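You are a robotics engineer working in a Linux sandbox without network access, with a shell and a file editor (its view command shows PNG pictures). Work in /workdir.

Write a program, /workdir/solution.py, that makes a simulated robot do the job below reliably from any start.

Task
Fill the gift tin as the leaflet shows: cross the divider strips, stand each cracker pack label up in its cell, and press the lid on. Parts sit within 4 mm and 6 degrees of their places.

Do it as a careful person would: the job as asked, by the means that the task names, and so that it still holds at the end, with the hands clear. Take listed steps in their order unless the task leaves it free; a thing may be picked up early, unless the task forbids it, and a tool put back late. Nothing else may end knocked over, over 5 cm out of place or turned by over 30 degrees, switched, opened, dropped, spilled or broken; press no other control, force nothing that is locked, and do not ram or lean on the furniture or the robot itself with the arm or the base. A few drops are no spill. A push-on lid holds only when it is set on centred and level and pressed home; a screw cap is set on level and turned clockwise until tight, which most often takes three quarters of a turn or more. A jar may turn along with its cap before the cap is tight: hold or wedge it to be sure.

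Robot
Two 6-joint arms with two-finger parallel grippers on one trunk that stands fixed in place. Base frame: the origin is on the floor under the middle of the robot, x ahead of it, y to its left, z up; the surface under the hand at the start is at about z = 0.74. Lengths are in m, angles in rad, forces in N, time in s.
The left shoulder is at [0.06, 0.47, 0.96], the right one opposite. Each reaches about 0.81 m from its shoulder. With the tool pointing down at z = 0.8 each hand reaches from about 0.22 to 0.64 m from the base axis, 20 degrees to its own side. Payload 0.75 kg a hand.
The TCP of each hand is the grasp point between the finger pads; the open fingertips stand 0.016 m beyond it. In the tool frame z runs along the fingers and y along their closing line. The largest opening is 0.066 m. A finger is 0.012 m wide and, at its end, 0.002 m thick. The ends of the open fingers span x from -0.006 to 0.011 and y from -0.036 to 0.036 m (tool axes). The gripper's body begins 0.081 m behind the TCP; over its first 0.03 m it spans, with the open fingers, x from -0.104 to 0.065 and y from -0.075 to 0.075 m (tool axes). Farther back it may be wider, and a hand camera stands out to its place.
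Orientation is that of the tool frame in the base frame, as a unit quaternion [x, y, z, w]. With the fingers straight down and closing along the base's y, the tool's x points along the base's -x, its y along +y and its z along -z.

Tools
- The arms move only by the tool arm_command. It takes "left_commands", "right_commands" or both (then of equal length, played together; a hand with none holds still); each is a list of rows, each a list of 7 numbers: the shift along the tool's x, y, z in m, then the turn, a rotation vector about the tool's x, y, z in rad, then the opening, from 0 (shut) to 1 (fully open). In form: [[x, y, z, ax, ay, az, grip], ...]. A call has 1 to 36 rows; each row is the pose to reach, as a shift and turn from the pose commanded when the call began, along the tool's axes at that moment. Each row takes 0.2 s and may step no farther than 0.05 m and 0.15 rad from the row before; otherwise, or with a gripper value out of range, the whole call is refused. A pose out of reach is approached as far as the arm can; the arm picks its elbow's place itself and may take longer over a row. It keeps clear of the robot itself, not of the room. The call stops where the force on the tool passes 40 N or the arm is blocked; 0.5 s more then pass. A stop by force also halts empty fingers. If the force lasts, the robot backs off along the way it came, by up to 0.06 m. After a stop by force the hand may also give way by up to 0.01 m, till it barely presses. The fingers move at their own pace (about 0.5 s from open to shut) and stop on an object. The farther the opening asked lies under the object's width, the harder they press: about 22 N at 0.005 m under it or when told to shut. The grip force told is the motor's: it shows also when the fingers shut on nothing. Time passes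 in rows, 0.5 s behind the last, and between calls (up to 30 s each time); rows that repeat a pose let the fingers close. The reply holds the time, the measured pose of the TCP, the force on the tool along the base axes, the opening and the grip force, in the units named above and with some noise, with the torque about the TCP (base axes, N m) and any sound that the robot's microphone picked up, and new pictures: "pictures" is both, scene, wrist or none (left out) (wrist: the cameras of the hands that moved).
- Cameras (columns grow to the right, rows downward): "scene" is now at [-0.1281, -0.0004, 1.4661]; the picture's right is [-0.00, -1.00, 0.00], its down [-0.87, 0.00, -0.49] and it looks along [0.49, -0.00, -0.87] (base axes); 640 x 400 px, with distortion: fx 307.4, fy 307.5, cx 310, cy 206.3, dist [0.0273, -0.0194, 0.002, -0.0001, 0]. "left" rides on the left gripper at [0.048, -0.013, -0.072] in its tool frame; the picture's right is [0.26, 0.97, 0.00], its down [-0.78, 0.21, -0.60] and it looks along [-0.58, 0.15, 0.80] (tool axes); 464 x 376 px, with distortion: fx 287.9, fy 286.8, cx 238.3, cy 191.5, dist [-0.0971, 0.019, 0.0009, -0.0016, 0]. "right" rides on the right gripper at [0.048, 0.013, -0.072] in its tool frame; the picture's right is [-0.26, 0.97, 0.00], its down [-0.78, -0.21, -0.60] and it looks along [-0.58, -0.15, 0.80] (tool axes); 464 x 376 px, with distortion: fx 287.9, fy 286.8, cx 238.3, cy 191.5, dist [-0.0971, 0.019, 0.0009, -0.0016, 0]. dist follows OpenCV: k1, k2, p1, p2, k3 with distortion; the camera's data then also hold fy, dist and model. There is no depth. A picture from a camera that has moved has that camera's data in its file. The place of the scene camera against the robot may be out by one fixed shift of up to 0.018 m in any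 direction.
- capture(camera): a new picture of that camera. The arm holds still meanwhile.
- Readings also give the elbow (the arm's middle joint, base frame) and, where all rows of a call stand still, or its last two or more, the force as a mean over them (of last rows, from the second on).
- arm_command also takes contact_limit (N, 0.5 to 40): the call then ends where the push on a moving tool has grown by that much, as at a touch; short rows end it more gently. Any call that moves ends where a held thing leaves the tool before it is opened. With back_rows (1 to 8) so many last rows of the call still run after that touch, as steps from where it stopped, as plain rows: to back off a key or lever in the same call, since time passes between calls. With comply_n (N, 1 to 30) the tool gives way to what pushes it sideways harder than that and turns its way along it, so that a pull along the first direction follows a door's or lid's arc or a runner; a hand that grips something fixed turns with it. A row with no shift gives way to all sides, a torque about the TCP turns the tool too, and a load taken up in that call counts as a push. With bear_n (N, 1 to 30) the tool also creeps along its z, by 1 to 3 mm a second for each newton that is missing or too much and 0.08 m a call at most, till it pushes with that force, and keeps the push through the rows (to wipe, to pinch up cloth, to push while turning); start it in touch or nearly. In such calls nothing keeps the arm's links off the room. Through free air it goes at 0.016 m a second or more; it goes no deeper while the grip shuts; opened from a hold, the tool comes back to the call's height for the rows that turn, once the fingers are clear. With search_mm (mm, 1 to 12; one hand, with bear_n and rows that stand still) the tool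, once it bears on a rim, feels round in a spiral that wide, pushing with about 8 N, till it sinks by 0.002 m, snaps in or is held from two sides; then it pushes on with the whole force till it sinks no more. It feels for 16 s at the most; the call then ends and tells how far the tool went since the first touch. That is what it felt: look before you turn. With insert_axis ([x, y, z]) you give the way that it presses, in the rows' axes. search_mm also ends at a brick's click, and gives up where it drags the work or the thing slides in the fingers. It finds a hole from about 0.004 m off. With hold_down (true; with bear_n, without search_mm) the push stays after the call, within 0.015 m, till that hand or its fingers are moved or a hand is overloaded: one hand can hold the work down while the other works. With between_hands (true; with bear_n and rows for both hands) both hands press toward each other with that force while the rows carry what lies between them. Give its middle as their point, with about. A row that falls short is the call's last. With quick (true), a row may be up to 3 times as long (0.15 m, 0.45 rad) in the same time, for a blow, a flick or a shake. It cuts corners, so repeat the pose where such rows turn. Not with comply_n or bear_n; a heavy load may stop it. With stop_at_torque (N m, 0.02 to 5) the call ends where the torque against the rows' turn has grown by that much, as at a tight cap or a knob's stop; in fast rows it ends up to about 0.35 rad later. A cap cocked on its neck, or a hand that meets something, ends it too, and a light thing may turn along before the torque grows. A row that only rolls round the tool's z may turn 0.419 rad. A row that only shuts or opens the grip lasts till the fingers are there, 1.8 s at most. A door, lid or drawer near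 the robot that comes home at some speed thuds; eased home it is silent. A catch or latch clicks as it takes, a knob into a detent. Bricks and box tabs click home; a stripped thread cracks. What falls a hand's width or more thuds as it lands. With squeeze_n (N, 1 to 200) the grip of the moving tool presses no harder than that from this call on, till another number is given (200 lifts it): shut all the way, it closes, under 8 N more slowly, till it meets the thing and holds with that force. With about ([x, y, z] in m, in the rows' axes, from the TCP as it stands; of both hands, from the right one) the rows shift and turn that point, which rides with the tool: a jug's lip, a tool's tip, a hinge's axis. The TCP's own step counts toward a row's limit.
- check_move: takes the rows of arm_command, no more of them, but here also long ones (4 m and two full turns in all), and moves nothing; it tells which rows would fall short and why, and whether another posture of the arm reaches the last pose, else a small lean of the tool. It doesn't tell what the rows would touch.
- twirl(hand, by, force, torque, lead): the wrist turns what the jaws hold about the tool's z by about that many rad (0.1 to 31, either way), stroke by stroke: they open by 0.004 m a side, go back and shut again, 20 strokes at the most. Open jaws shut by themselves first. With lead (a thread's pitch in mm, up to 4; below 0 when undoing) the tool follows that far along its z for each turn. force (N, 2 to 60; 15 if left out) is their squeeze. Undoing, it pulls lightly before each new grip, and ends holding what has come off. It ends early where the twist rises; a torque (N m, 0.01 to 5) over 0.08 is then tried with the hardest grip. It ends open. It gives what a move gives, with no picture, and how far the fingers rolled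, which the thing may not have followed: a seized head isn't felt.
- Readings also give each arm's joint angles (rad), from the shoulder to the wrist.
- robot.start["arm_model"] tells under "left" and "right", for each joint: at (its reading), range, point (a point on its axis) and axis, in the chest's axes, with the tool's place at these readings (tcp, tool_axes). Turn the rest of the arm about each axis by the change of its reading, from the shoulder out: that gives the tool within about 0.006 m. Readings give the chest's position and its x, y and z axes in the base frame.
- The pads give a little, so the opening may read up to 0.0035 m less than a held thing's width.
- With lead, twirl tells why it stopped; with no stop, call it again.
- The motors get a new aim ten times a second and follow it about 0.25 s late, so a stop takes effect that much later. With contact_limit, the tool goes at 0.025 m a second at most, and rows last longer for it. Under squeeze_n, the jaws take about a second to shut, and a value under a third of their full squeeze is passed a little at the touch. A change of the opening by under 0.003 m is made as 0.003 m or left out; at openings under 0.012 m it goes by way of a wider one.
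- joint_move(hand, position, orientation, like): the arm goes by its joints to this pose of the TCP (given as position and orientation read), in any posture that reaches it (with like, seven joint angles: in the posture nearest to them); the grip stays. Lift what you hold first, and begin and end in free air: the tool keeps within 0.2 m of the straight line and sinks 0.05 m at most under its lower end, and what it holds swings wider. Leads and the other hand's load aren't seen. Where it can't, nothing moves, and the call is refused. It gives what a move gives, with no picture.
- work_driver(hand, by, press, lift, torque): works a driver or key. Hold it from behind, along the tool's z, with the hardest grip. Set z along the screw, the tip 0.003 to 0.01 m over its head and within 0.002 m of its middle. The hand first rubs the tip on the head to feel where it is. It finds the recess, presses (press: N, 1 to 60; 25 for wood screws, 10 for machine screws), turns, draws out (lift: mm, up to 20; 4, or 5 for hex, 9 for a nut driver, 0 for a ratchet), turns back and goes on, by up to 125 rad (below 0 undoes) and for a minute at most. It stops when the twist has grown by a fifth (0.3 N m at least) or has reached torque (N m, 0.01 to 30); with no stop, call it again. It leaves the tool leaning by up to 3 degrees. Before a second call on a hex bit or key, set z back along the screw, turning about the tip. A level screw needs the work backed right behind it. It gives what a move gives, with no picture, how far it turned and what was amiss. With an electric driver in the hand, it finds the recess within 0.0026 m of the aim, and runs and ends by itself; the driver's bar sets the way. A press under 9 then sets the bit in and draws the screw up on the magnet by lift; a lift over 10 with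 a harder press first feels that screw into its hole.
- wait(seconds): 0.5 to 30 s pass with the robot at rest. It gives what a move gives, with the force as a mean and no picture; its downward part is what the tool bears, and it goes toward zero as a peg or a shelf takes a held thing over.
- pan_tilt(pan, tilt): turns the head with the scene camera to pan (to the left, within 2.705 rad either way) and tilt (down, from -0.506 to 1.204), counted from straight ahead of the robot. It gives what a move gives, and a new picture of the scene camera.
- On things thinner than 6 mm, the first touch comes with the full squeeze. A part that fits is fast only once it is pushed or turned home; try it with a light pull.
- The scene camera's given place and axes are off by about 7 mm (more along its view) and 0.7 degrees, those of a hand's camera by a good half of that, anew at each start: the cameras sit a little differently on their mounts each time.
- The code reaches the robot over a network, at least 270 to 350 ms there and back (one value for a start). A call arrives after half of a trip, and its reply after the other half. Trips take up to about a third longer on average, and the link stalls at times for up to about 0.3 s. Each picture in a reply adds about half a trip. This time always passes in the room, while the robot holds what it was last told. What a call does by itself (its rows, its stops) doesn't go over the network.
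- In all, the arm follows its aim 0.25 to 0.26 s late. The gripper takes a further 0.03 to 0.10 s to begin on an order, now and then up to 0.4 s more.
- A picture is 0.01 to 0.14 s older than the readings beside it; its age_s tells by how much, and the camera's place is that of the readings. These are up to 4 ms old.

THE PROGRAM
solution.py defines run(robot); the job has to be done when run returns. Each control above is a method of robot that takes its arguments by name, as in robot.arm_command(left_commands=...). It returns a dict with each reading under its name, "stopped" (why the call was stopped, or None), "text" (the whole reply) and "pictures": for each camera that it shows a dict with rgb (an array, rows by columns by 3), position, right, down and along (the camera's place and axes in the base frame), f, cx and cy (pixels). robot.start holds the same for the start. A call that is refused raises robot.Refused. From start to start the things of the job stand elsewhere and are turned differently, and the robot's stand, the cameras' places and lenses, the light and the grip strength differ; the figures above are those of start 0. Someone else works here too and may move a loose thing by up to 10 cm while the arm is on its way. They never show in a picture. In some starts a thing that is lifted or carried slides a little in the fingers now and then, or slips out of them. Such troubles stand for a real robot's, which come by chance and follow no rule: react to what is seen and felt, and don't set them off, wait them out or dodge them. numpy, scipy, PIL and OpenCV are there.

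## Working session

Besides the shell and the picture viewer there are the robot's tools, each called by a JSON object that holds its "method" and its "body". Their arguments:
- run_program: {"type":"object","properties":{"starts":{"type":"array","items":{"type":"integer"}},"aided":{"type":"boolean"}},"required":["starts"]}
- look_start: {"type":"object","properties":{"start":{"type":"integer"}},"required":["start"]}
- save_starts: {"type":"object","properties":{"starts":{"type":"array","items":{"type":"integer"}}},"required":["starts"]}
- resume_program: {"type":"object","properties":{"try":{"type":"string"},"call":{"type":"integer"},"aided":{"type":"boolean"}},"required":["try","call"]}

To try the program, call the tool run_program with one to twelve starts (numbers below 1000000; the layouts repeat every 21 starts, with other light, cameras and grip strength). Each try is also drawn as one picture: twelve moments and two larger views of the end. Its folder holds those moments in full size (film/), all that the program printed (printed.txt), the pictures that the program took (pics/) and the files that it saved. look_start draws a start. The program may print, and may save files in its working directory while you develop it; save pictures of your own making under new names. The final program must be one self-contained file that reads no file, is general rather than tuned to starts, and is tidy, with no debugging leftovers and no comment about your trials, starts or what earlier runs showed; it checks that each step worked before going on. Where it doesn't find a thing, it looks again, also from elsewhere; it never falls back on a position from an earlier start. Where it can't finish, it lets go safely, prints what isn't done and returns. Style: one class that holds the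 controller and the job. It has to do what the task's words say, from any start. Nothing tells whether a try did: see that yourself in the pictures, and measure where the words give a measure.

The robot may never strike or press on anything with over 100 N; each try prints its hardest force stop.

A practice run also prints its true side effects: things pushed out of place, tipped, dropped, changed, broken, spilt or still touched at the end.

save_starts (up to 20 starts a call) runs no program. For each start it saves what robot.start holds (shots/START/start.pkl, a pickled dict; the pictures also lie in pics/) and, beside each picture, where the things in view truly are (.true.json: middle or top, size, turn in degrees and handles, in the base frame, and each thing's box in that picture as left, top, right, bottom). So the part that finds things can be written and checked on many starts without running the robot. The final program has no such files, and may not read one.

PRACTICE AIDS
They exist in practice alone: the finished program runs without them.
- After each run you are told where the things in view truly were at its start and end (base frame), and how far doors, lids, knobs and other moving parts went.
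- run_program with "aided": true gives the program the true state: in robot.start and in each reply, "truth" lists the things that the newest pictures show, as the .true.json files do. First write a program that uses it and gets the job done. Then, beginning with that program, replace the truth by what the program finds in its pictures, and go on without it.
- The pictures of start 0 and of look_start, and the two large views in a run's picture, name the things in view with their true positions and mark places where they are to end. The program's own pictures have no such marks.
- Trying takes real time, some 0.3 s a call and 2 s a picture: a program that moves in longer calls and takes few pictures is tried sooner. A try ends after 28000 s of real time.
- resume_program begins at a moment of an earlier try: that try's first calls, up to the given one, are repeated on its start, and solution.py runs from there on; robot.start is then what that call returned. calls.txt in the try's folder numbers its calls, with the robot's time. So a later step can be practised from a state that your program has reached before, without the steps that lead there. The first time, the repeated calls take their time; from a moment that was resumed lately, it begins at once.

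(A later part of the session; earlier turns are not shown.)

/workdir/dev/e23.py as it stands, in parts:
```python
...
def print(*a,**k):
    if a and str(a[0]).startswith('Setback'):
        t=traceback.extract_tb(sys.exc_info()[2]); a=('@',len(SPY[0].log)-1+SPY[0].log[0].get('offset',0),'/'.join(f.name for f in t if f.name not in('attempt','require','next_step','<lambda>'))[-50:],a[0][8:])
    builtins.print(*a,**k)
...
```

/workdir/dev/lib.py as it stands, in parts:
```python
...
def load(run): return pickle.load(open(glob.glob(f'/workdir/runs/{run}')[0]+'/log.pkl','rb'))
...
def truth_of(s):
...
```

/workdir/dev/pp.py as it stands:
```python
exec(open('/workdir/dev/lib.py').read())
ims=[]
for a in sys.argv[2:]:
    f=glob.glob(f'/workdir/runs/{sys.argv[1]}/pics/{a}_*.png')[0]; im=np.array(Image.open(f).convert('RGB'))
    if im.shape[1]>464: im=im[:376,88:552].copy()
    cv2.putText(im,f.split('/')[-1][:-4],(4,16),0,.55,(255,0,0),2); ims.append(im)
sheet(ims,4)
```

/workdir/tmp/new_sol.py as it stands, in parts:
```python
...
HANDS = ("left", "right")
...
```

View /workdir/tmp/a.png

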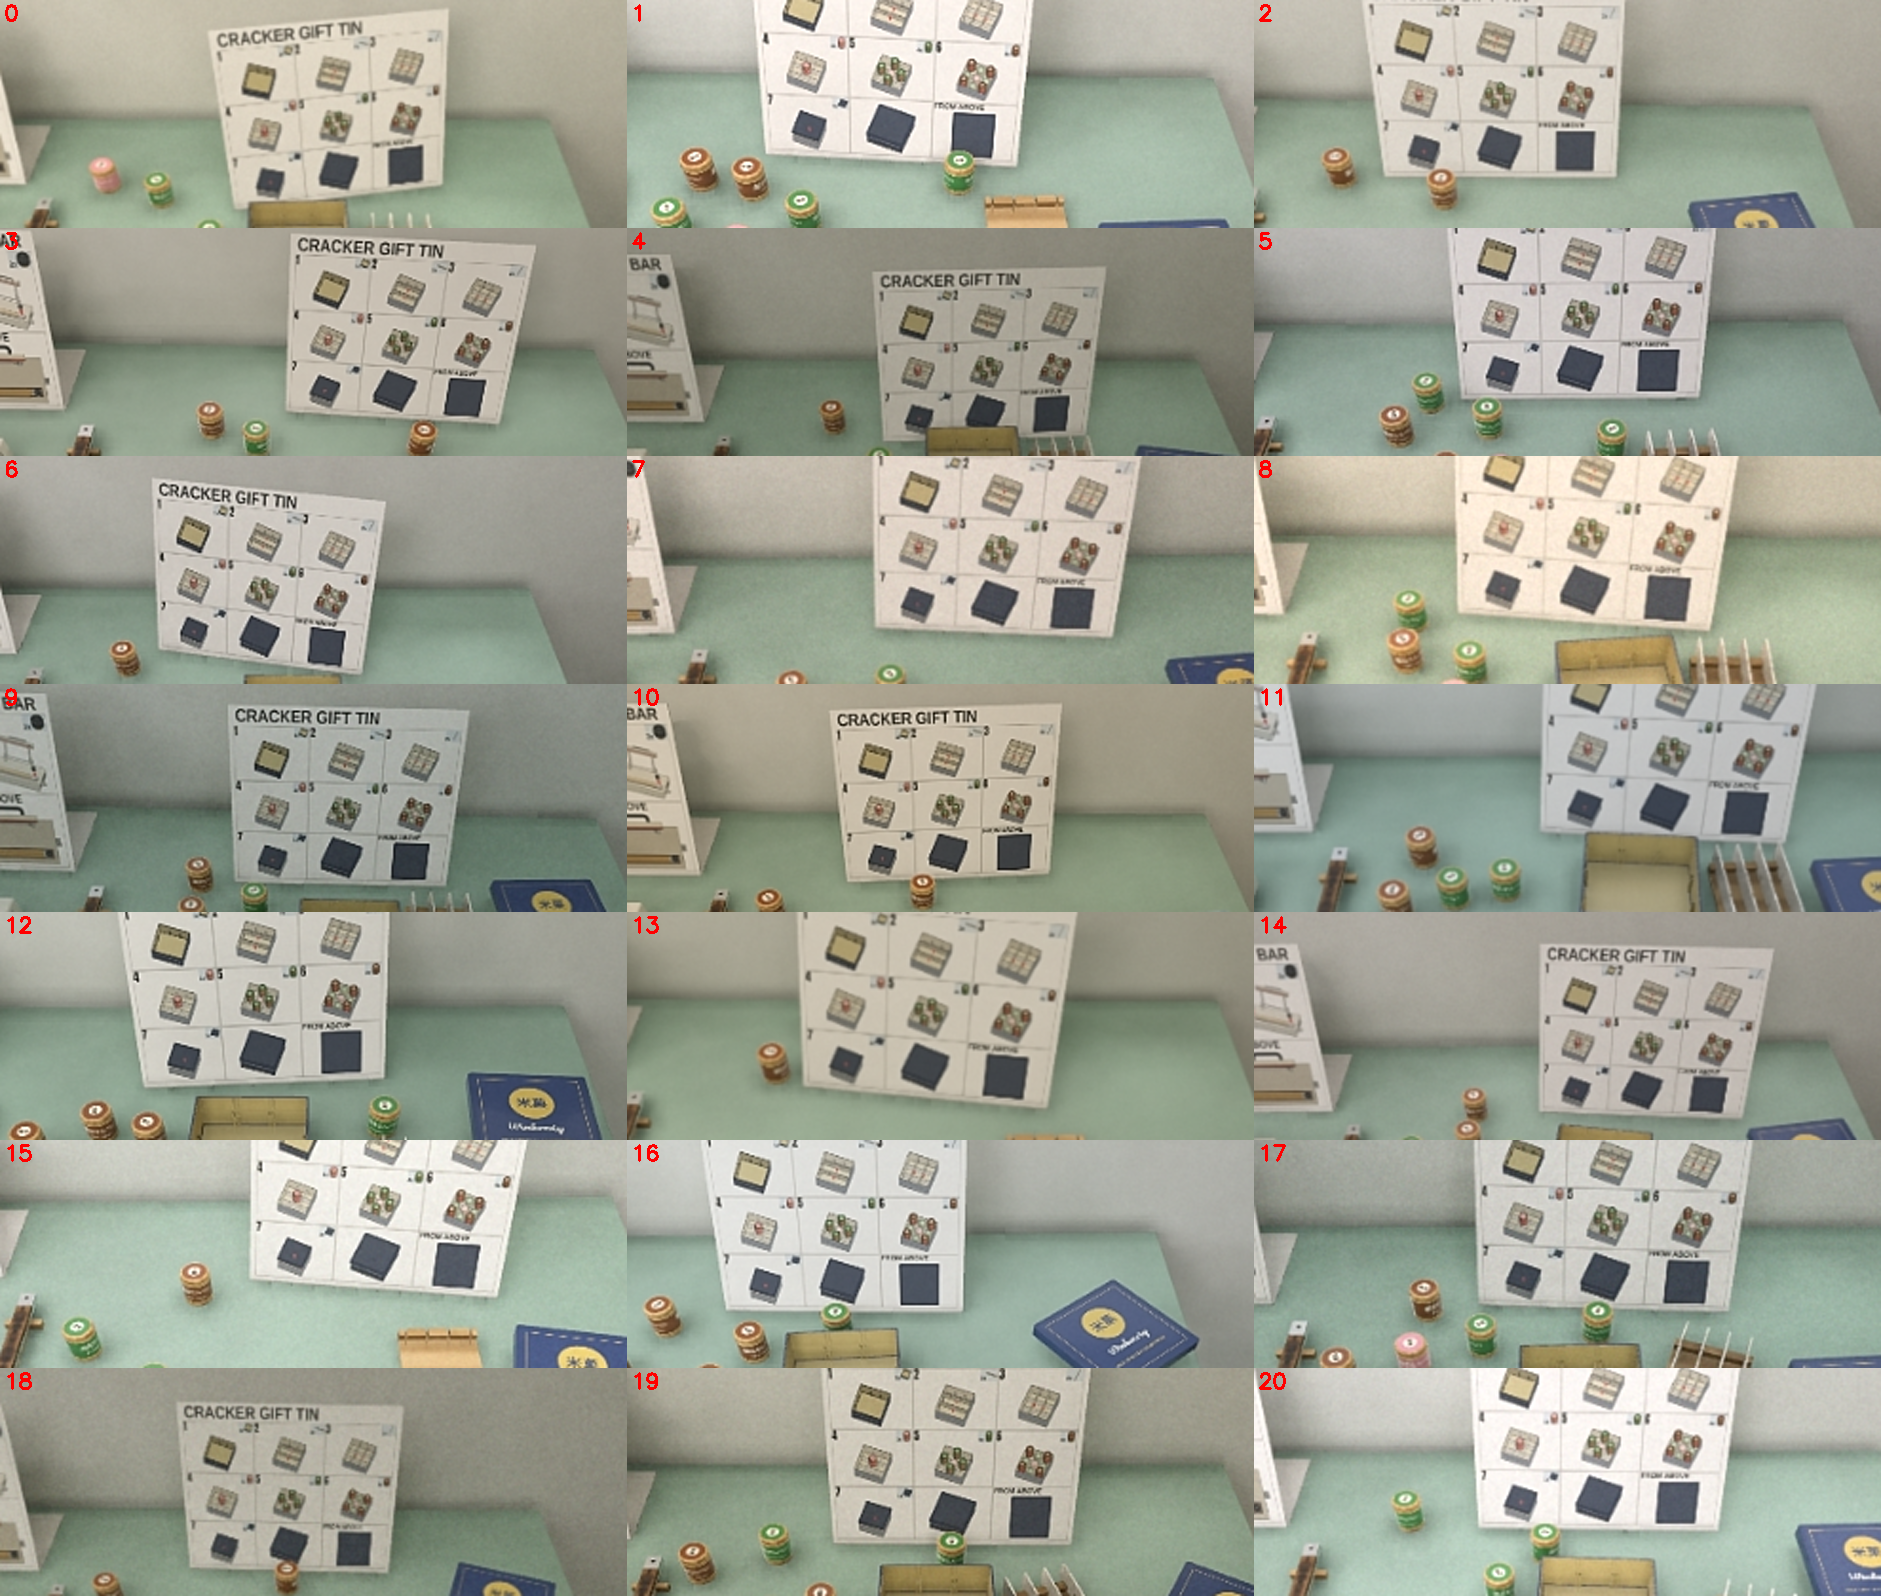

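```bash
cd /workdir; python3 dev/pp.py 051_start422 395 402 413 416 418 426 431 434; cat dev/spy.py; sed -n 1,200p src/a_geometry.py | grep -n "def hand_parts" -A42
```

```text
import pickle, traceback, sys, time
np.set_printoptions(linewidth=200,suppress=True,precision=1)
class Spy:
    def __init__(s,r):
        s.r=r; s.start=r.start; s.Refused=r.Refused; s.log=[dict(tag='start',o=r.start)]; s.job=None; s.truth={}; s.np=0; s.note(r.start); s.notes=[]
    def note(s,o):
        s.np+=len(o.get('pictures') or {})
        if o.get('truth'): s.truth=o['truth']
    def where(s):
        f=sys._getframe(2); names=[]
        while f:
            if isinstance(f.f_locals.get('self'),GiftTinJob) and f.f_code.co_name not in('attempt','<lambda>','call','send','follow','picture','views_of','<genexpr>','go_look','run','work','settle','wrapped'): names.append(f.f_code.co_name)
            f=f.f_back
        return '/'.join(names[::-1][-3:])
    def __getattr__(s,n):
        def f(**k):
            o=getattr(s.r,n)(**k); j=s.job; s.note(o); tag=s.where()
            e=dict(tag=tag,call=n,o={**s.log[-1]['o'],'pictures':None,**o},k={a:(v if not a.endswith('commands') else v[-1]) for a,v in k.items()},aim=dict(j.aim),state=j.state.copy())
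            e['job']=pickle.dumps({a:v for a,v in j.__dict__.items() if a not in('robot','reading','scene','wake')})
            s.log.append(e)
            extra=[l[:160] for l in o['text'].split('\n') if 'sound' in l or 'heard' in l or 'reach' in l]
            if o.get('stopped') or [x for x in extra if 'snap' not in x]: print('!!',len(s.log)-1+s.log[0].get('offset',0),tag,(o['stopped'] or '')[:110],extra[:2])
            return o
        return f
def watch(name):
    plain=getattr(GiftTinJob,name)
    def wrapped(self,view,what,*a,**k):
        before=self.load[what].pose.copy() if name=='see_load' else None
        fit=plain(self,view,what,*a,**k); spy=self.robot
        spy.notes.append((len(spy.log)-1,spy.log[-1]['tag'],name,view.camera,what,fit,None if before is None else untwist(inv(before)@self.load[what].pose)))
        return fit
    setattr(GiftTinJob,name,wrapped)
watch('see'); watch('see_load')
def run(robot):
    spy=Spy(robot); job=GiftTinJob(spy); spy.job=job
    try: experiment(job,spy)
    except Exception: print('\n'.join(l[:150] for l in traceback.format_exc().split('\n') if '^^' not in l and 'File' not in l)[-500:])
    finally:
        pickle.dump(spy.log,open('log.pkl','wb')); pickle.dump(spy.notes,open('notes.pkl','wb')); print('calls',len(spy.log),'pics',spy.np)
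def truth(spy,name): return [t for t in spy.truth if name in t['name']]

def restore(job,run,call):
    L=pickle.load(open(f'/workdir/runs/{run}/log.pkl','rb')); off=L[0].get('offset',0); call-=off
    e=next(e for e in L[call::-1] if 'job' in e); job.__dict__.update(pickle.loads(e['job'])); job.aim=dict(L[call]['aim']); job.state=L[call]['state'].copy()
    job.reading={**L[call]['o'],**job.reading}; job.robot.log[0]['offset']=call+off; job.robot.log[0]['o']=job.reading
    e=next((e for e in L[call::-1] if 'scene' in (e['o'].get('pictures') or {})),None)
    if e: job.scene=job.view('scene',e['o'])
165:def hand_parts(opening):
166-    """Points on the outside of the fingers, the rail, the camera, the motor and the wrist, in the tool frame."""
167-    fingers = []
168-    for back in (0, 0.003, 0.006, 0.009, 0.012, 0.016, 0.02, 0.025, 0.031, 0.038, 0.046, 0.055, 0.065):
169-        near, far = 0.008 + 0.24 * back, -0.003 - 0.34 * back
170-        fingers += [[x, side * (opening / 2 + y), 0.016 - back] for x in (far, (far + near) / 2, near)
171-                    for y in (0, 0.0025 + 0.41 * back) for side in (1, -1)]
172-    blocks = [((-0.03, 0, 0.03), np.linspace(-0.075, 0.075, 7), (-0.075, -0.105)),
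173-              ((0.045, 0.066), (-0.03, 0, 0.03), (-0.066, -0.095)),
174-              ((-0.06, -0.082, -0.104), (-0.022, 0.022), (-0.083, -0.13)),
175-              ((-0.04, 0, 0.04), (-0.04, 0, 0.04), (-0.14, -0.18, -0.22))]
176-    return [np.array(fingers)] + [np.array(list(product(*block))) for block in blocks]
177-
178-
179-@cache
180-def hand_points(opening):
181-    return np.vstack(hand_parts(opening))
182-
183-
184-def pinch(pose, lean):
185-    """The tool's pose that pinches the origin of `pose` from above, across its y, the fingers leaning toward its x."""
186-    return pose @ frame(turn(Y, -lean) @ axes(-Z, Y)) @ shift([-0.0025, 0, -0.011])
187-
188-
189-def raised(pose, height):
190-    return shift(height * Z) @ pose
191-
192-
193-def hover(pose):
194-    """Where the tool waits and looks before it goes down to `pose`."""
195-    return shift(0.045 * Z - 0.04 * pose[:3, 2]) @ pose
196-
197-
198-def between(start, end, shares):
199-    """Poses on the straight line from `start` to `end`."""
200-    change = untwist(inv(start) @ end)
```

View /workdir/tmp/a.png

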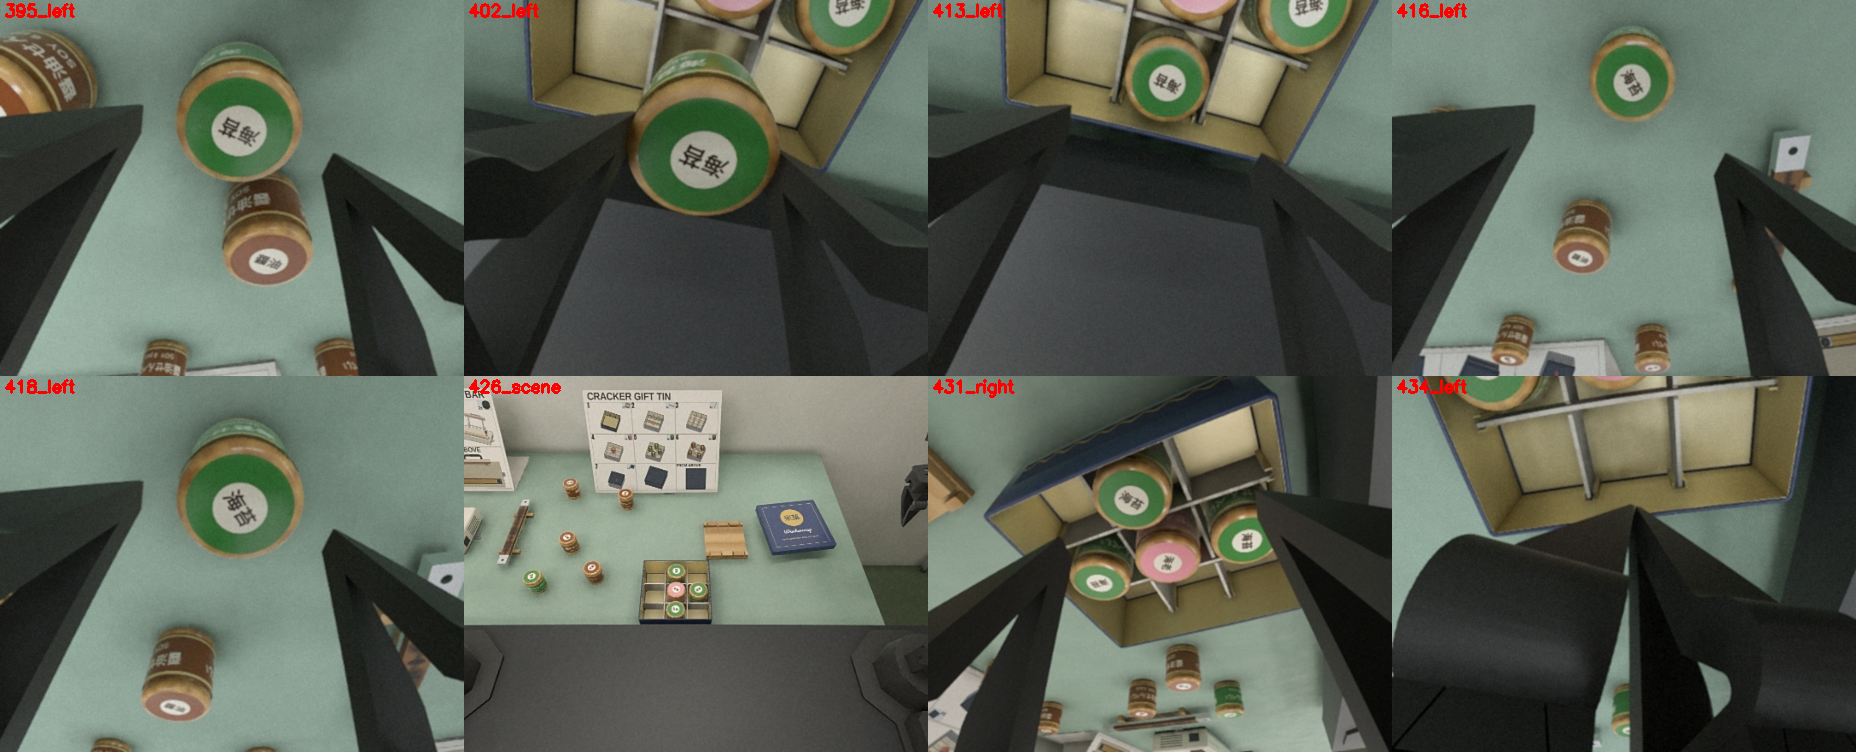

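```bash
cd /workdir; cat runs/051_start424/printed.txt; ls runs/051_start424/pics | grep png | tail -40 | tr '\n' ' '; tail -60 runs/051_start424/calls.txt | tr '\n' ';'; cp solution.py bak/final_051.py
cat > solution.py <<'E'
def run(robot):
    o=robot.start
    print(o['text'][:1500])
    for k in range(3):
        o=robot.arm_command(left_commands=[[0,0,0,0,0,0,0]]*7)
        print(o['left_opening'],o['left_grasp_force'],o['stopped'])
E
```

```text
Setback: a soy pack isn't where it was.
Setback: a fallen soy pack can't be taken.
Setback: the left arm was stopped.
Setback: the left arm was stopped.
Setback: a fallen soy pack can't be taken.
Setback: the left arm was stopped.
Setback: the left arm was stopped.
Not done: a soy pack, a soy pack, a soy pack, a soy pack, laying the lid on, pressing the lid home.
554_scene.png 556_left.png 558_left.png 561_right.png 565_right.png 568_left.png 571_right.png 574_left.png 578_right.png 582_left.png 586_left.png 590_left.png 593_left.png 597_left.png 603_left.png 608_left.png 612_left.png 616_left.png 620_left.png 624_left.png 628_left.png 632_left.png 634_scene.png 636_left.png 639_left.png 642_right.png 644_right.png 647_left.png 650_right.png 653_left.png 656_right.png 664_scene.png 666_left.png 669_left.png 674_right.png 677_right.png 680_left.png 683_right.png 686_left.png 689_right.png 574 1934.5 s arm_command;575 1934.8 s capture;576 1939.8 s arm_command;577 1942.5 s arm_command;578 1942.8 s capture;579 1949.3 s arm_command;580 1955.3 s arm_command;581 1955.6 s capture;582 1961.2 s arm_command;583 1961.5 s capture;584 1967.8 s arm_command;585 1974.2 s arm_command;586 1974.6 s capture;587 1980.3 s arm_command;588 1987.6 s arm_command;589 1988.0 s capture;590 1994.3 s arm_command;591 2000.5 s arm_command;592 2000.9 s capture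;593 2006.0 s arm_command;594 2013.1 s arm_command;595 2013.5 s capture;596 2019.5 s arm_command;597 2030.3 s arm_command;598 2033.5 s arm_command;599 2038.2 s arm_command;600 2041.7 s arm_command;601 2042.8 s joint_move;602 2043.2 s capture;603 2050.0 s arm_command;604 2050.4 s capture;605 2057.6 s arm_command;606 2061.8 s arm_command;607 2062.2 s capture;608 2069.4 s arm_command;609 2071.5 s arm_command;610 2077.5 s arm_command;611 2078.6 s joint_move;612 2079.0 s capture;613 2086.3 s arm_command;614 2088.2 s arm_command;615 2088.6 s capture;616 2094.9 s arm_command;617 2101.7 s arm_command;618 2102.0 s capture;619 2108.1 s arm_command;620 2114.2 s arm_command;621 2114.5 s capture;622 2119.4 s arm_command;623 2126.2 s arm_command;624 2126.5 s capture;625 2132.2 s arm_command;626 2140.6 s arm_command;627 2141.0 s capture;628 2148.3 s arm_command;629 2158.7 s arm_command;630 2161.5 s arm_command;631 2166.2 s arm_command;632 2169.5 s arm_command;633 2170.6 s joint_move;
```

View /workdir/runs/051_start424/film.png

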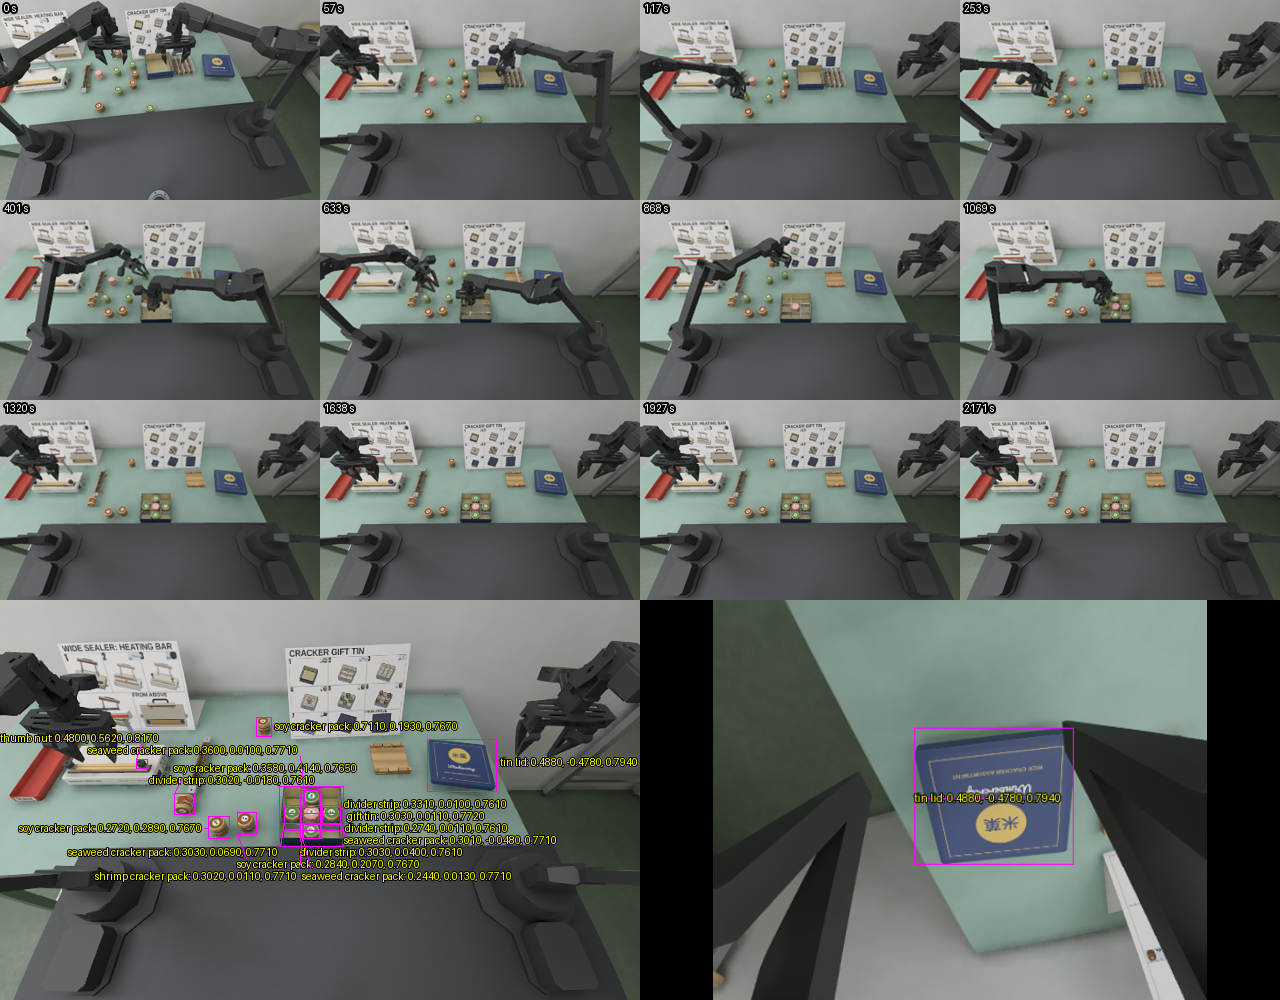

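```bash
cd /workdir; ls runs/051_start424/pics | grep png | head -50 | tr '\n' ' '; awk '$2>200 && $2<300' runs/051_start424/calls.txt | tr '\n' ';'; ls runs/051_start424/film; cat runs/051_start424/pics/554_scene.json | head -30
```

```text
000_left.png 000_right.png 000_scene.png 001_scene.png 004_scene.png 007_left.png 013_left.png 019_right.png 023_right.png 028_right.png 033_left.png 035_left.png 055_left.png 057_left.png 079_left.png 083_left.png 105_right.png 123_right.png 126_right.png 130_left.png 133_left.png 137_right.png 148_left.png 155_right.png 173_left.png 177_right.png 190_left.png 194_right.png 211_left.png 214_right.png 223_left.png 230_right.png 246_left.png 249_right.png 260_left.png 268_right.png 284_left.png 288_left.png 290_left.png 296_left.png 312_left.png 316_left.png 318_left.png 323_left.png 331_left.png 335_left.png 337_left.png 343_left.png 351_left.png 355_left.png 59 200.5 s arm_command;60 204.0 s arm_command;61 204.4 s capture;62 207.7 s arm_command;63 210.2 s arm_command;64 212.7 s arm_command;65 215.9 s arm_command;66 219.7 s arm_command;67 227.0 s arm_command;68 234.1 s arm_command;69 239.5 s arm_command;70 240.7 s joint_move;71 244.3 s arm_command;72 247.3 s arm_command;73 249.0 s arm_command;74 252.5 s arm_command;75 255.8 s arm_command;76 261.6 s arm_command;77 267.3 s arm_command;78 267.6 s capture;79 275.0 s arm_command;80 280.5 s arm_command;81 283.2 s arm_command;82 286.7 s arm_command;83 290.0 s arm_command;84 291.7 s arm_command;85 298.2 s arm_command;00_0s.png
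01_57s.png
02_117s.png
03_253s.png
04_401s.png
05_633s.png
06_868s.png
07_1069s.png
08_1320s.png
09_1638s.png
10_1927s.png
11_2171s.png
{"position": [-0.1232, -0.0001, 1.4707], "right": [-0.0011, -1.0, 0.0], "down": [-0.8418, 0.0009, -0.5398], "along": [0.5398, -0.0006, -0.8418], "f": 269.3, "cx": 310.0, "cy": 206.3, "fy": 269.4, "dist": [0.0273, -0.0194, 0.002, -0.0001, 0], "model": "radial", "age_s": 0.031}
```

{"method": "resume_program", "body": {"try": "051_start422", "call": 370}}

```text
start 422: the program ran to its end; ended at 1195 s after 3 calls; force stops 0; side effects: none; picture: runs/052_start422/film.png
truly, at the start (base frame, m): gift tin middle [0.484, 0.036, 0.772], turned -90.0 degrees; divider strip middle [0.502, -0.088, 0.765], turned 2.0 degrees; divider strip middle [0.503, -0.122, 0.765], turned 2.0 degrees; divider strip middle [0.504, -0.156, 0.765], turned 2.0 degrees; divider strip middle [0.505, -0.19, 0.765], turned 2.0 degrees; seaweed cracker pack middle [0.456, 0.184, 0.767], turned -112.0 degrees; soy cracker pack middle [0.708, 0.363, 0.767], turned 105.0 degrees; soy cracker pack middle [0.472, 0.326, 0.767], turned 49.0 degrees; soy cracker pack middle [0.658, 0.177, 0.767], turned -7.0 degrees; seaweed cracker pack middle [0.311, 0.073, 0.767], turned -180.0 degrees; shrimp cracker pack middle [0.609, 0.356, 0.767], turned 104.0 degrees; seaweed cracker pack middle [0.572, 0.182, 0.767], turned -167.0 degrees; seaweed cracker pack middle [0.643, 0.281, 0.767], turned -175.0 degrees; soy cracker pack middle [0.365, 0.238, 0.767], turned 138.0 degrees; tin lid middle [0.517, -0.341, 0.794], turned -82.0 degrees; strip rack middle [0.503, -0.139, 0.749], turned -88.0 degrees
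truly, at the end (base frame, m): gift tin middle [0.294, 0.008, 0.772], turned -90.0 degrees; divider strip middle [0.264, 0.008, 0.761], turned -90.0 degrees; divider strip middle [0.323, 0.008, 0.761], turned 90.0 degrees; divider strip middle [0.294, -0.021, 0.761], turned 0.0 degrees; divider strip middle [0.294, 0.038, 0.761], turned 0.0 degrees; seaweed cracker pack middle [0.336, 0.391, 0.767], turned 21.0 degrees; soy cracker pack middle [0.708, 0.363, 0.767], turned 105.0 degrees; soy cracker pack middle [0.472, 0.326, 0.767], turned 49.0 degrees; soy cracker pack middle [0.658, 0.177, 0.767], turned -7.0 degrees; seaweed cracker pack middle [0.352, 0.008, 0.771], turned -1.0 degrees; shrimp cracker pack middle [0.294, 0.007, 0.771], turned 56.0 degrees; seaweed cracker pack middle [0.236, 0.009, 0.771], turned 79.0 degrees; seaweed cracker pack middle [0.293, -0.05, 0.771], turned 121.0 degrees; soy cracker pack middle [0.365, 0.238, 0.767], turned 138.0 degrees; tin lid middle [0.517, -0.341, 0.794], turned -82.0 degrees; scorched heating bar middle [0.53, 0.505, 0.758], turned 0.0 degrees
time: 1187.9
left_position: [0.3424, 0.3896, 0.8901]
left_orientation: [0.175, 0.984, 0.005, -0.001]
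left_force: [5.7, -2.0, -1.1]
left_torque: [0.1, 0.16, -0.01]
left_opening: 0.0005
left_grasp_force: 0.0
left_joint angles: [0.284, -0.037, 0.0, 2.218, -0.012, 0.963, -0.061]
left_elbow: [0.1068, 0.4561, 1.2621]
right_position: [0.2995, -0.4702, 1.0498]
right_orientation: [0.0, 1.0, 0.0, 0.0]
right_force: [0.9, 0.5, 0.3]
right_torque: [0.01, -0.01, -0.01]
right_opening: 0.066
right_grasp_force: 0.2
right_joint angles: [0.0, -0.393, 0.0, 1.998, 0.0, 1.538, 0.0]
right_elbow: [0.0001, -0.4701, 1.26]
left joints allow a turn about the tool's z of: [2.967, -3.142]
chest position: [-0.0, 0.0001, 0.96]
chest axes: [[1.0, 0.0, 0.0], [0.0, 1.0, 0.0], [0.0, 0.0, 1.0]]
head pan, tilt: [0.002, 0.998]
0.0005 0.0 None
0.0005 0.0 None
0.0005 0.1 None
```

```bash
cd /workdir; cat > dev/openings.py <<'E'
exec(open('/workdir/dev/lib.py').read())
import collections
D=collections.defaultdict(list)
for f in sorted(glob.glob('/workdir/runs/0[3-5]*/log.pkl')):
    try: L=pickle.load(open(f,'rb'))
    except Exception as ex: print(f,ex); continue
    for e in L:
        if 'job' not in e: continue
        try: j=pickle.loads(e['job'])
        except Exception: continue
        for h in HANDS:
            if j['opening'][h]==0 and h+'_commands' in e['k']:
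                ld=j['load'][h]; w=e['o'][h+'_opening']; g=e['o'][h+'_grasp_force']
                key=(ld.kind if ld else 'none', e['tag'].split('/')[-3:][0] if not ld else '')
                if not ld: key=('none','/'.join(e['tag'].split('/')[:2]))
                D[key].append((w,g,f.split('/')[-2]))
for k,v in sorted(D.items()):
    w=np.array([x[0] for x in v])*1000; g=np.array([x[1] for x in v])
    print(k,len(v),'w',np.percentile(w,[0,1,5,50,95,99,100]),'g',np.percentile(g,[0,5,50,100]))
print(collections.Counter((round(x[0]*1000,1),round(x[1])) for x in D[('pack','')] if x[0]<0.044))
print(sorted(collections.Counter((round(x[0]*1000,1)) for x in D[('strip','')] ).items()))
E
time python3 dev/openings.py; python3 dev/pp.py 051_start424 057 079 083 554 586 590 593 597
```

```text
('lid', '') 796 w [11.7  14.7  16.   16.2  16.52 17.6  19.2 ] g [13.6 20.7 32.7 33.8]
('none', 'bring_tin/drag_tin') 73 w [2.3  2.37 2.4  2.5  2.7  2.7  2.7 ] g [20.9  21.16 32.7  34.1 ]
('none', 'drag_tin/grasp') 74 w [0.   1.68 2.4  2.5  2.7  2.7  2.7 ] g [17.4  21.   32.65 33.7 ]
('none', 'glide') 97 w [ 0.   12.1  13.2  16.2  18.96 20.11 20.4 ] g [20.8  24.64 32.9  33.9 ]
('none', 'next_step/bring_tin') 73 w [2.3  2.37 2.4  2.5  2.7  2.7  2.7 ] g [20.5  21.52 32.7  33.5 ]
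('none', 'next_step/press_lid') 756 w [0. 0. 0. 0. 0. 0. 0.] g [ 0.  16.4 23.9 26.5]
('none', 'nudge_lid/glide') 27 w [0. 0. 0. 0. 0. 0. 0.] g [17.4  17.43 22.8  26.4 ]
('none', 'press_lid/glide') 4 w [0. 0. 0. 0. 0. 0. 0.] g [16.   16.24 18.1  20.2 ]
('none', 'press_lid/nudge_lid') 295 w [0. 0. 0. 0. 0. 0. 0.] g [15.7  16.94 24.   26.6 ]
('none', 'right_stray/grasp') 16 w [47.4  47.4  47.4  47.5  48.02 48.08 48.1 ] g [ 9.1   9.17  9.9  12.6 ]
('none', 'squeeze') 25 w [16.7  16.8  17.16 18.6  20.28 20.63 20.7 ] g [24.4  31.22 33.   33.5 ]
('none', 'take_lid/grasp') 72 w [17.7  17.84 18.   18.5  20.2  20.45 20.8 ] g [19.6  21.27 32.6  33.6 ]
('none', 'take_pack/grasp') 868 w [ 0.   47.3  47.4  47.8  48.1  48.13 48.2 ] g [ 0.1  9.4 10.  25.9]
('none', 'take_strip/grasp') 302 w [1.2 1.3 1.3 1.5 1.8 1.9 1.9] g [20.5 21.3 32.7 33.6]
('pack', '') 6503 w [ 0.   26.11 47.3  47.7  48.1  48.1  48.2 ] g [ 0.   9.3 10.  24.7]
('strip', '') 4836 w [1.2 1.3 1.3 1.5 1.8 1.9 1.9] g [20.1 21.1 32.6 34. ]
Counter({(0.0, 0): 16, (0.0, 6): 4, (0.0, 10): 4, (0.0, 4): 3, (32.5, 0): 2, (0.0, 5): 2, (0.0, 24): 2, (0.4, 0): 2, (0.0, 9): 2, (0.0, 8): 2, (0.0, 2): 2, (13.3, 0): 1, (14.4, 0): 1, (8.0, 0): 1, (27.2, 0): 1, (25.5, 0): 1, (26.4, 0): 1, (20.7, 0): 1, (18.8, 0): 1, (0.0, 25): 1, (30.3, 0): 1, (0.3, 0): 1, (32.2, 0): 1, (25.7, 0): 1, (20.5, 0): 1, (24.1, 0): 1, (24.8, 0): 1, (22.7, 0): 1, (31.5, 0): 1, (14.0, 0): 1, (29.6, 0): 1, (14.6, 0): 1, (7.2, 0): 1, (29.8, 0): 1, (11.1, 0): 1, (0.0, 7): 1, (14.2, 0): 1, (38.1, 0): 1, (43.7, 0): 1, (35.7, 0): 1, (37.8, 0): 1, (23.4, 0): 1, (18.2, 0): 1, (0.0, 14): 1, (35.1, 0): 1, (36.6, 0): 1, (28.7, 0): 1, (23.9, 0): 1, (26.1, 0): 1, (31.7, 0): 1, (31.8, 0): 1, (21.1, 0): 1, (19.5, 0): 1, (0.0, 20): 1})
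[(1.2, 26), (1.3, 306), (1.4, 1124), (1.5, 1557), (1.6, 1001), (1.7, 388), (1.8, 238), (1.9, 196)]
real	0m11.807s
user	0m6.021s
sys	0m2.271s
```

View /workdir/tmp/a.png

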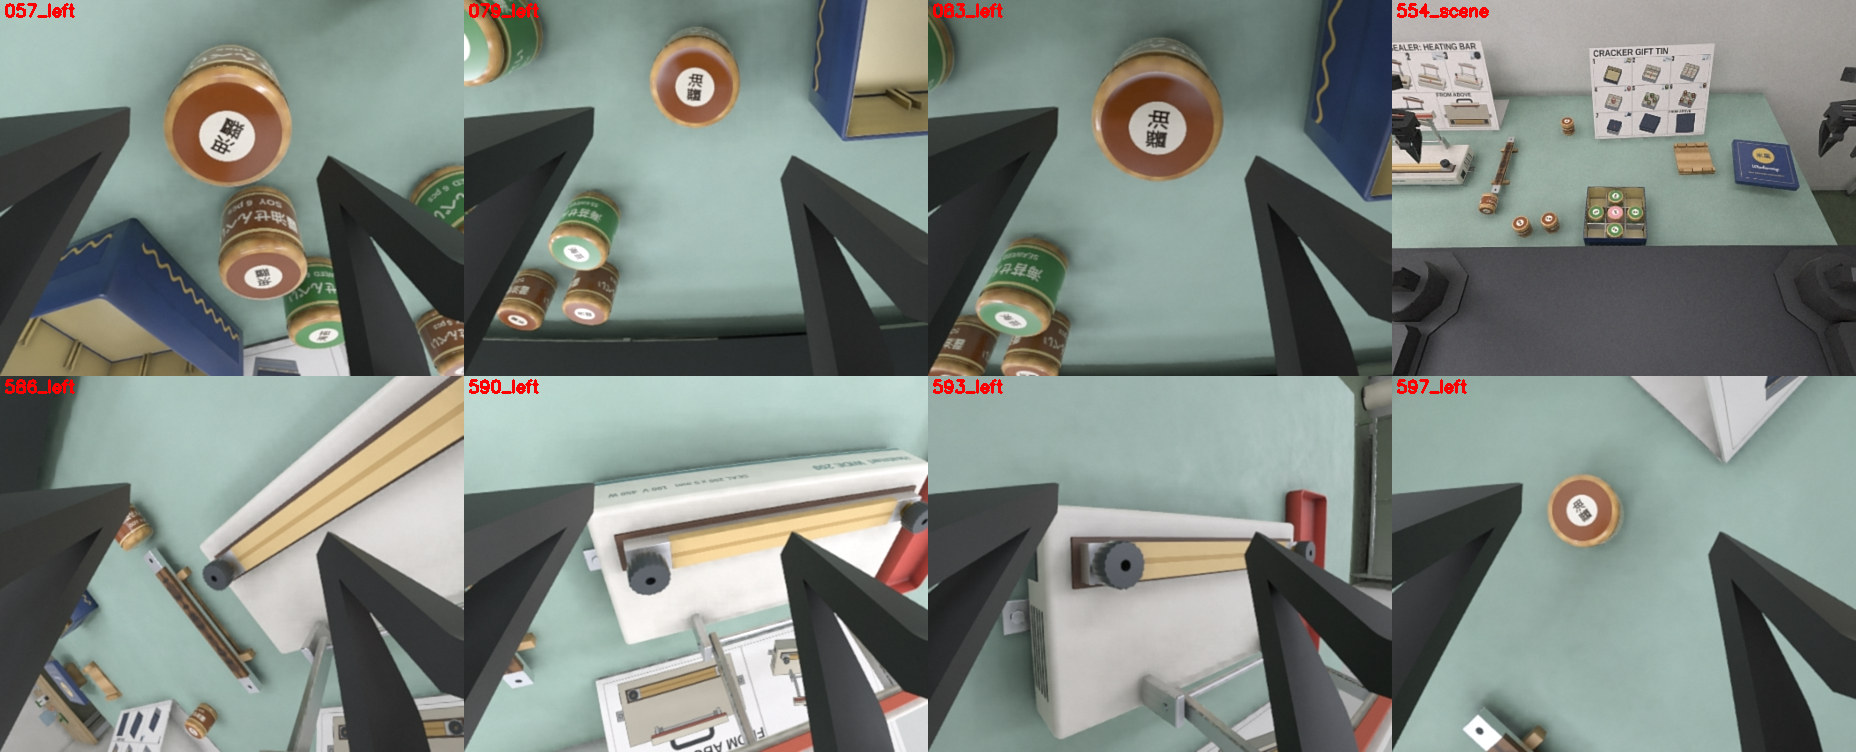

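```bash
cd /workdir; cat > solution.py <<'E'
def run(robot):
    o=robot.start
    print(o['text'][:700]); print(o['stopped'])
E
python3 dev/pp.py 051_start424 647 650 653 656 680 683 686 689; python3 - <<'E'
exec(open('/workdir/dev/lib.py').read())
for s in range(21):
    tr=truth_of(s)
    print(s,[(t['name'][:12],np.round(t['centre'],3).tolist(),np.round(t.get('size',[]),3).tolist(),t['yaw']) for t in tr if not any(k in t['name'] for k in ('pack','divider','tin','rack'))][:3])
E
```

```text
0 []
1 []
2 []
3 []
4 []
5 []
6 []
7 []
8 []
9 []
10 []
11 []
12 []
13 []
14 []
15 []
16 []
17 []
18 []
19 []
20 []
```

{"method": "resume_program", "body": {"try": "051_start424", "call": 598}}

```text
start 424: the program ran to its end; ended at 2034 s after 0 calls; force stops 3, the hardest at 40 N; side effects: wide sealer press is still touched; picture: runs/053_start424/film.png
truly, at the start (base frame, m): gift tin middle [0.555, -0.091, 0.772], turned -89.0 degrees; divider strip middle [0.557, -0.22, 0.765], turned 1.0 degrees; divider strip middle [0.558, -0.254, 0.765], turned 1.0 degrees; divider strip middle [0.559, -0.288, 0.765], turned 1.0 degrees; divider strip middle [0.56, -0.322, 0.765], turned 1.0 degrees; seaweed cracker pack middle [0.224, -0.001, 0.767], turned -74.0 degrees; soy cracker pack middle [0.272, 0.289, 0.767], turned -143.0 degrees; soy cracker pack middle [0.414, 0.092, 0.767], turned -52.0 degrees; soy cracker pack middle [0.496, 0.074, 0.767], turned -12.0 degrees; seaweed cracker pack middle [0.375, 0.182, 0.767], turned -163.0 degrees; shrimp cracker pack middle [0.524, 0.313, 0.767], turned 69.0 degrees; seaweed cracker pack middle [0.576, 0.088, 0.767], turned 153.0 degrees; seaweed cracker pack middle [0.533, 0.195, 0.767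], turned 176.0 degrees; soy cracker pack middle [0.711, 0.193, 0.767], turned -9.0 degrees; tin lid middle [0.488, -0.478, 0.794], turned -100.0 degrees; strip rack middle [0.558, -0.271, 0.749], turned -89.0 degrees
truly, at the end (base frame, m): gift tin middle [0.303, 0.011, 0.772], turned -91.0 degrees; divider strip middle [0.274, 0.011, 0.761], turned 89.0 degrees; divider strip middle [0.331, 0.01, 0.761], turned 89.0 degrees; divider strip middle [0.302, -0.018, 0.761], turned -1.0 degrees; divider strip middle [0.303, 0.04, 0.761], turned -1.0 degrees; seaweed cracker pack middle [0.303, 0.069, 0.771], turned 119.0 degrees; soy cracker pack middle [0.272, 0.289, 0.767], turned -143.0 degrees; soy cracker pack middle [0.284, 0.207, 0.767], turned 78.0 degrees; soy cracker pack middle [0.358, 0.414, 0.765], turned -88.0 degrees; seaweed cracker pack middle [0.244, 0.013, 0.771], turned 51.0 degrees; shrimp cracker pack middle [0.302, 0.011, 0.771], turned 12.0 degrees; seaweed cracker pack middle [0.301, -0.048, 0.771], turned 91.0 degrees; seaweed cracker pack middle [0.36, 0.01, 0.771], turned 176.0 degrees; soy cracker pack middle [0.711, 0.193, 0.767], turned -9.0 degrees; tin lid middle [0.488, -0.478, 0.794], turned -100.0 degrees; press bar middle [0.599, 0.68, 0.908], turned to 100.0 degrees (shut 0.0, open 100.0)
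truly, parts that move: press bar turns from 0 (shut) to 100 (open) degrees: 100 at the start, 100 to 100 on the way, 100 at the end
time: 2033.5
left_position: [0.5758, 0.6007, 0.9427]
left_orientation: [0.99, -0.119, -0.063, 0.039]
left_force: [15.8, 3.1, 8.8]
left_torque: [0.16, -0.11, 0.2]
left_opening: 0.065
left_grasp_force: 0.1
left_joint angles: [-0.258, 0.831, 0.0, 0.667, 0.026, 1.789, 2.648]
left_elbow: [0.3131, 0.5372, 1.118]
right_position: [0.2995, -0.4698, 1.0508]
right_orientation: [0.0, 1.0, -0.001, 0.002]
right_force: [-1.4, 0.0, -1.2]
right_torque: [0.12, -0.01, 0.01]
right_opening: 0.066
right_grasp_force: 0.1
right_joint angles: [0.002, -0.396, 0.0, 1.998, -0.002, 1.538, 0.002]
right_elbow: [-0.001, -0.4701, 1.26]
left joints allow a turn about the tool's z of: [5.585, -0.349]
chest position: [-0.0002,
stopped in row 12 (left hand): the force on the tool passed its limit at 40 N (the readings are from after the stop); the commanded pose is now the measured one
```

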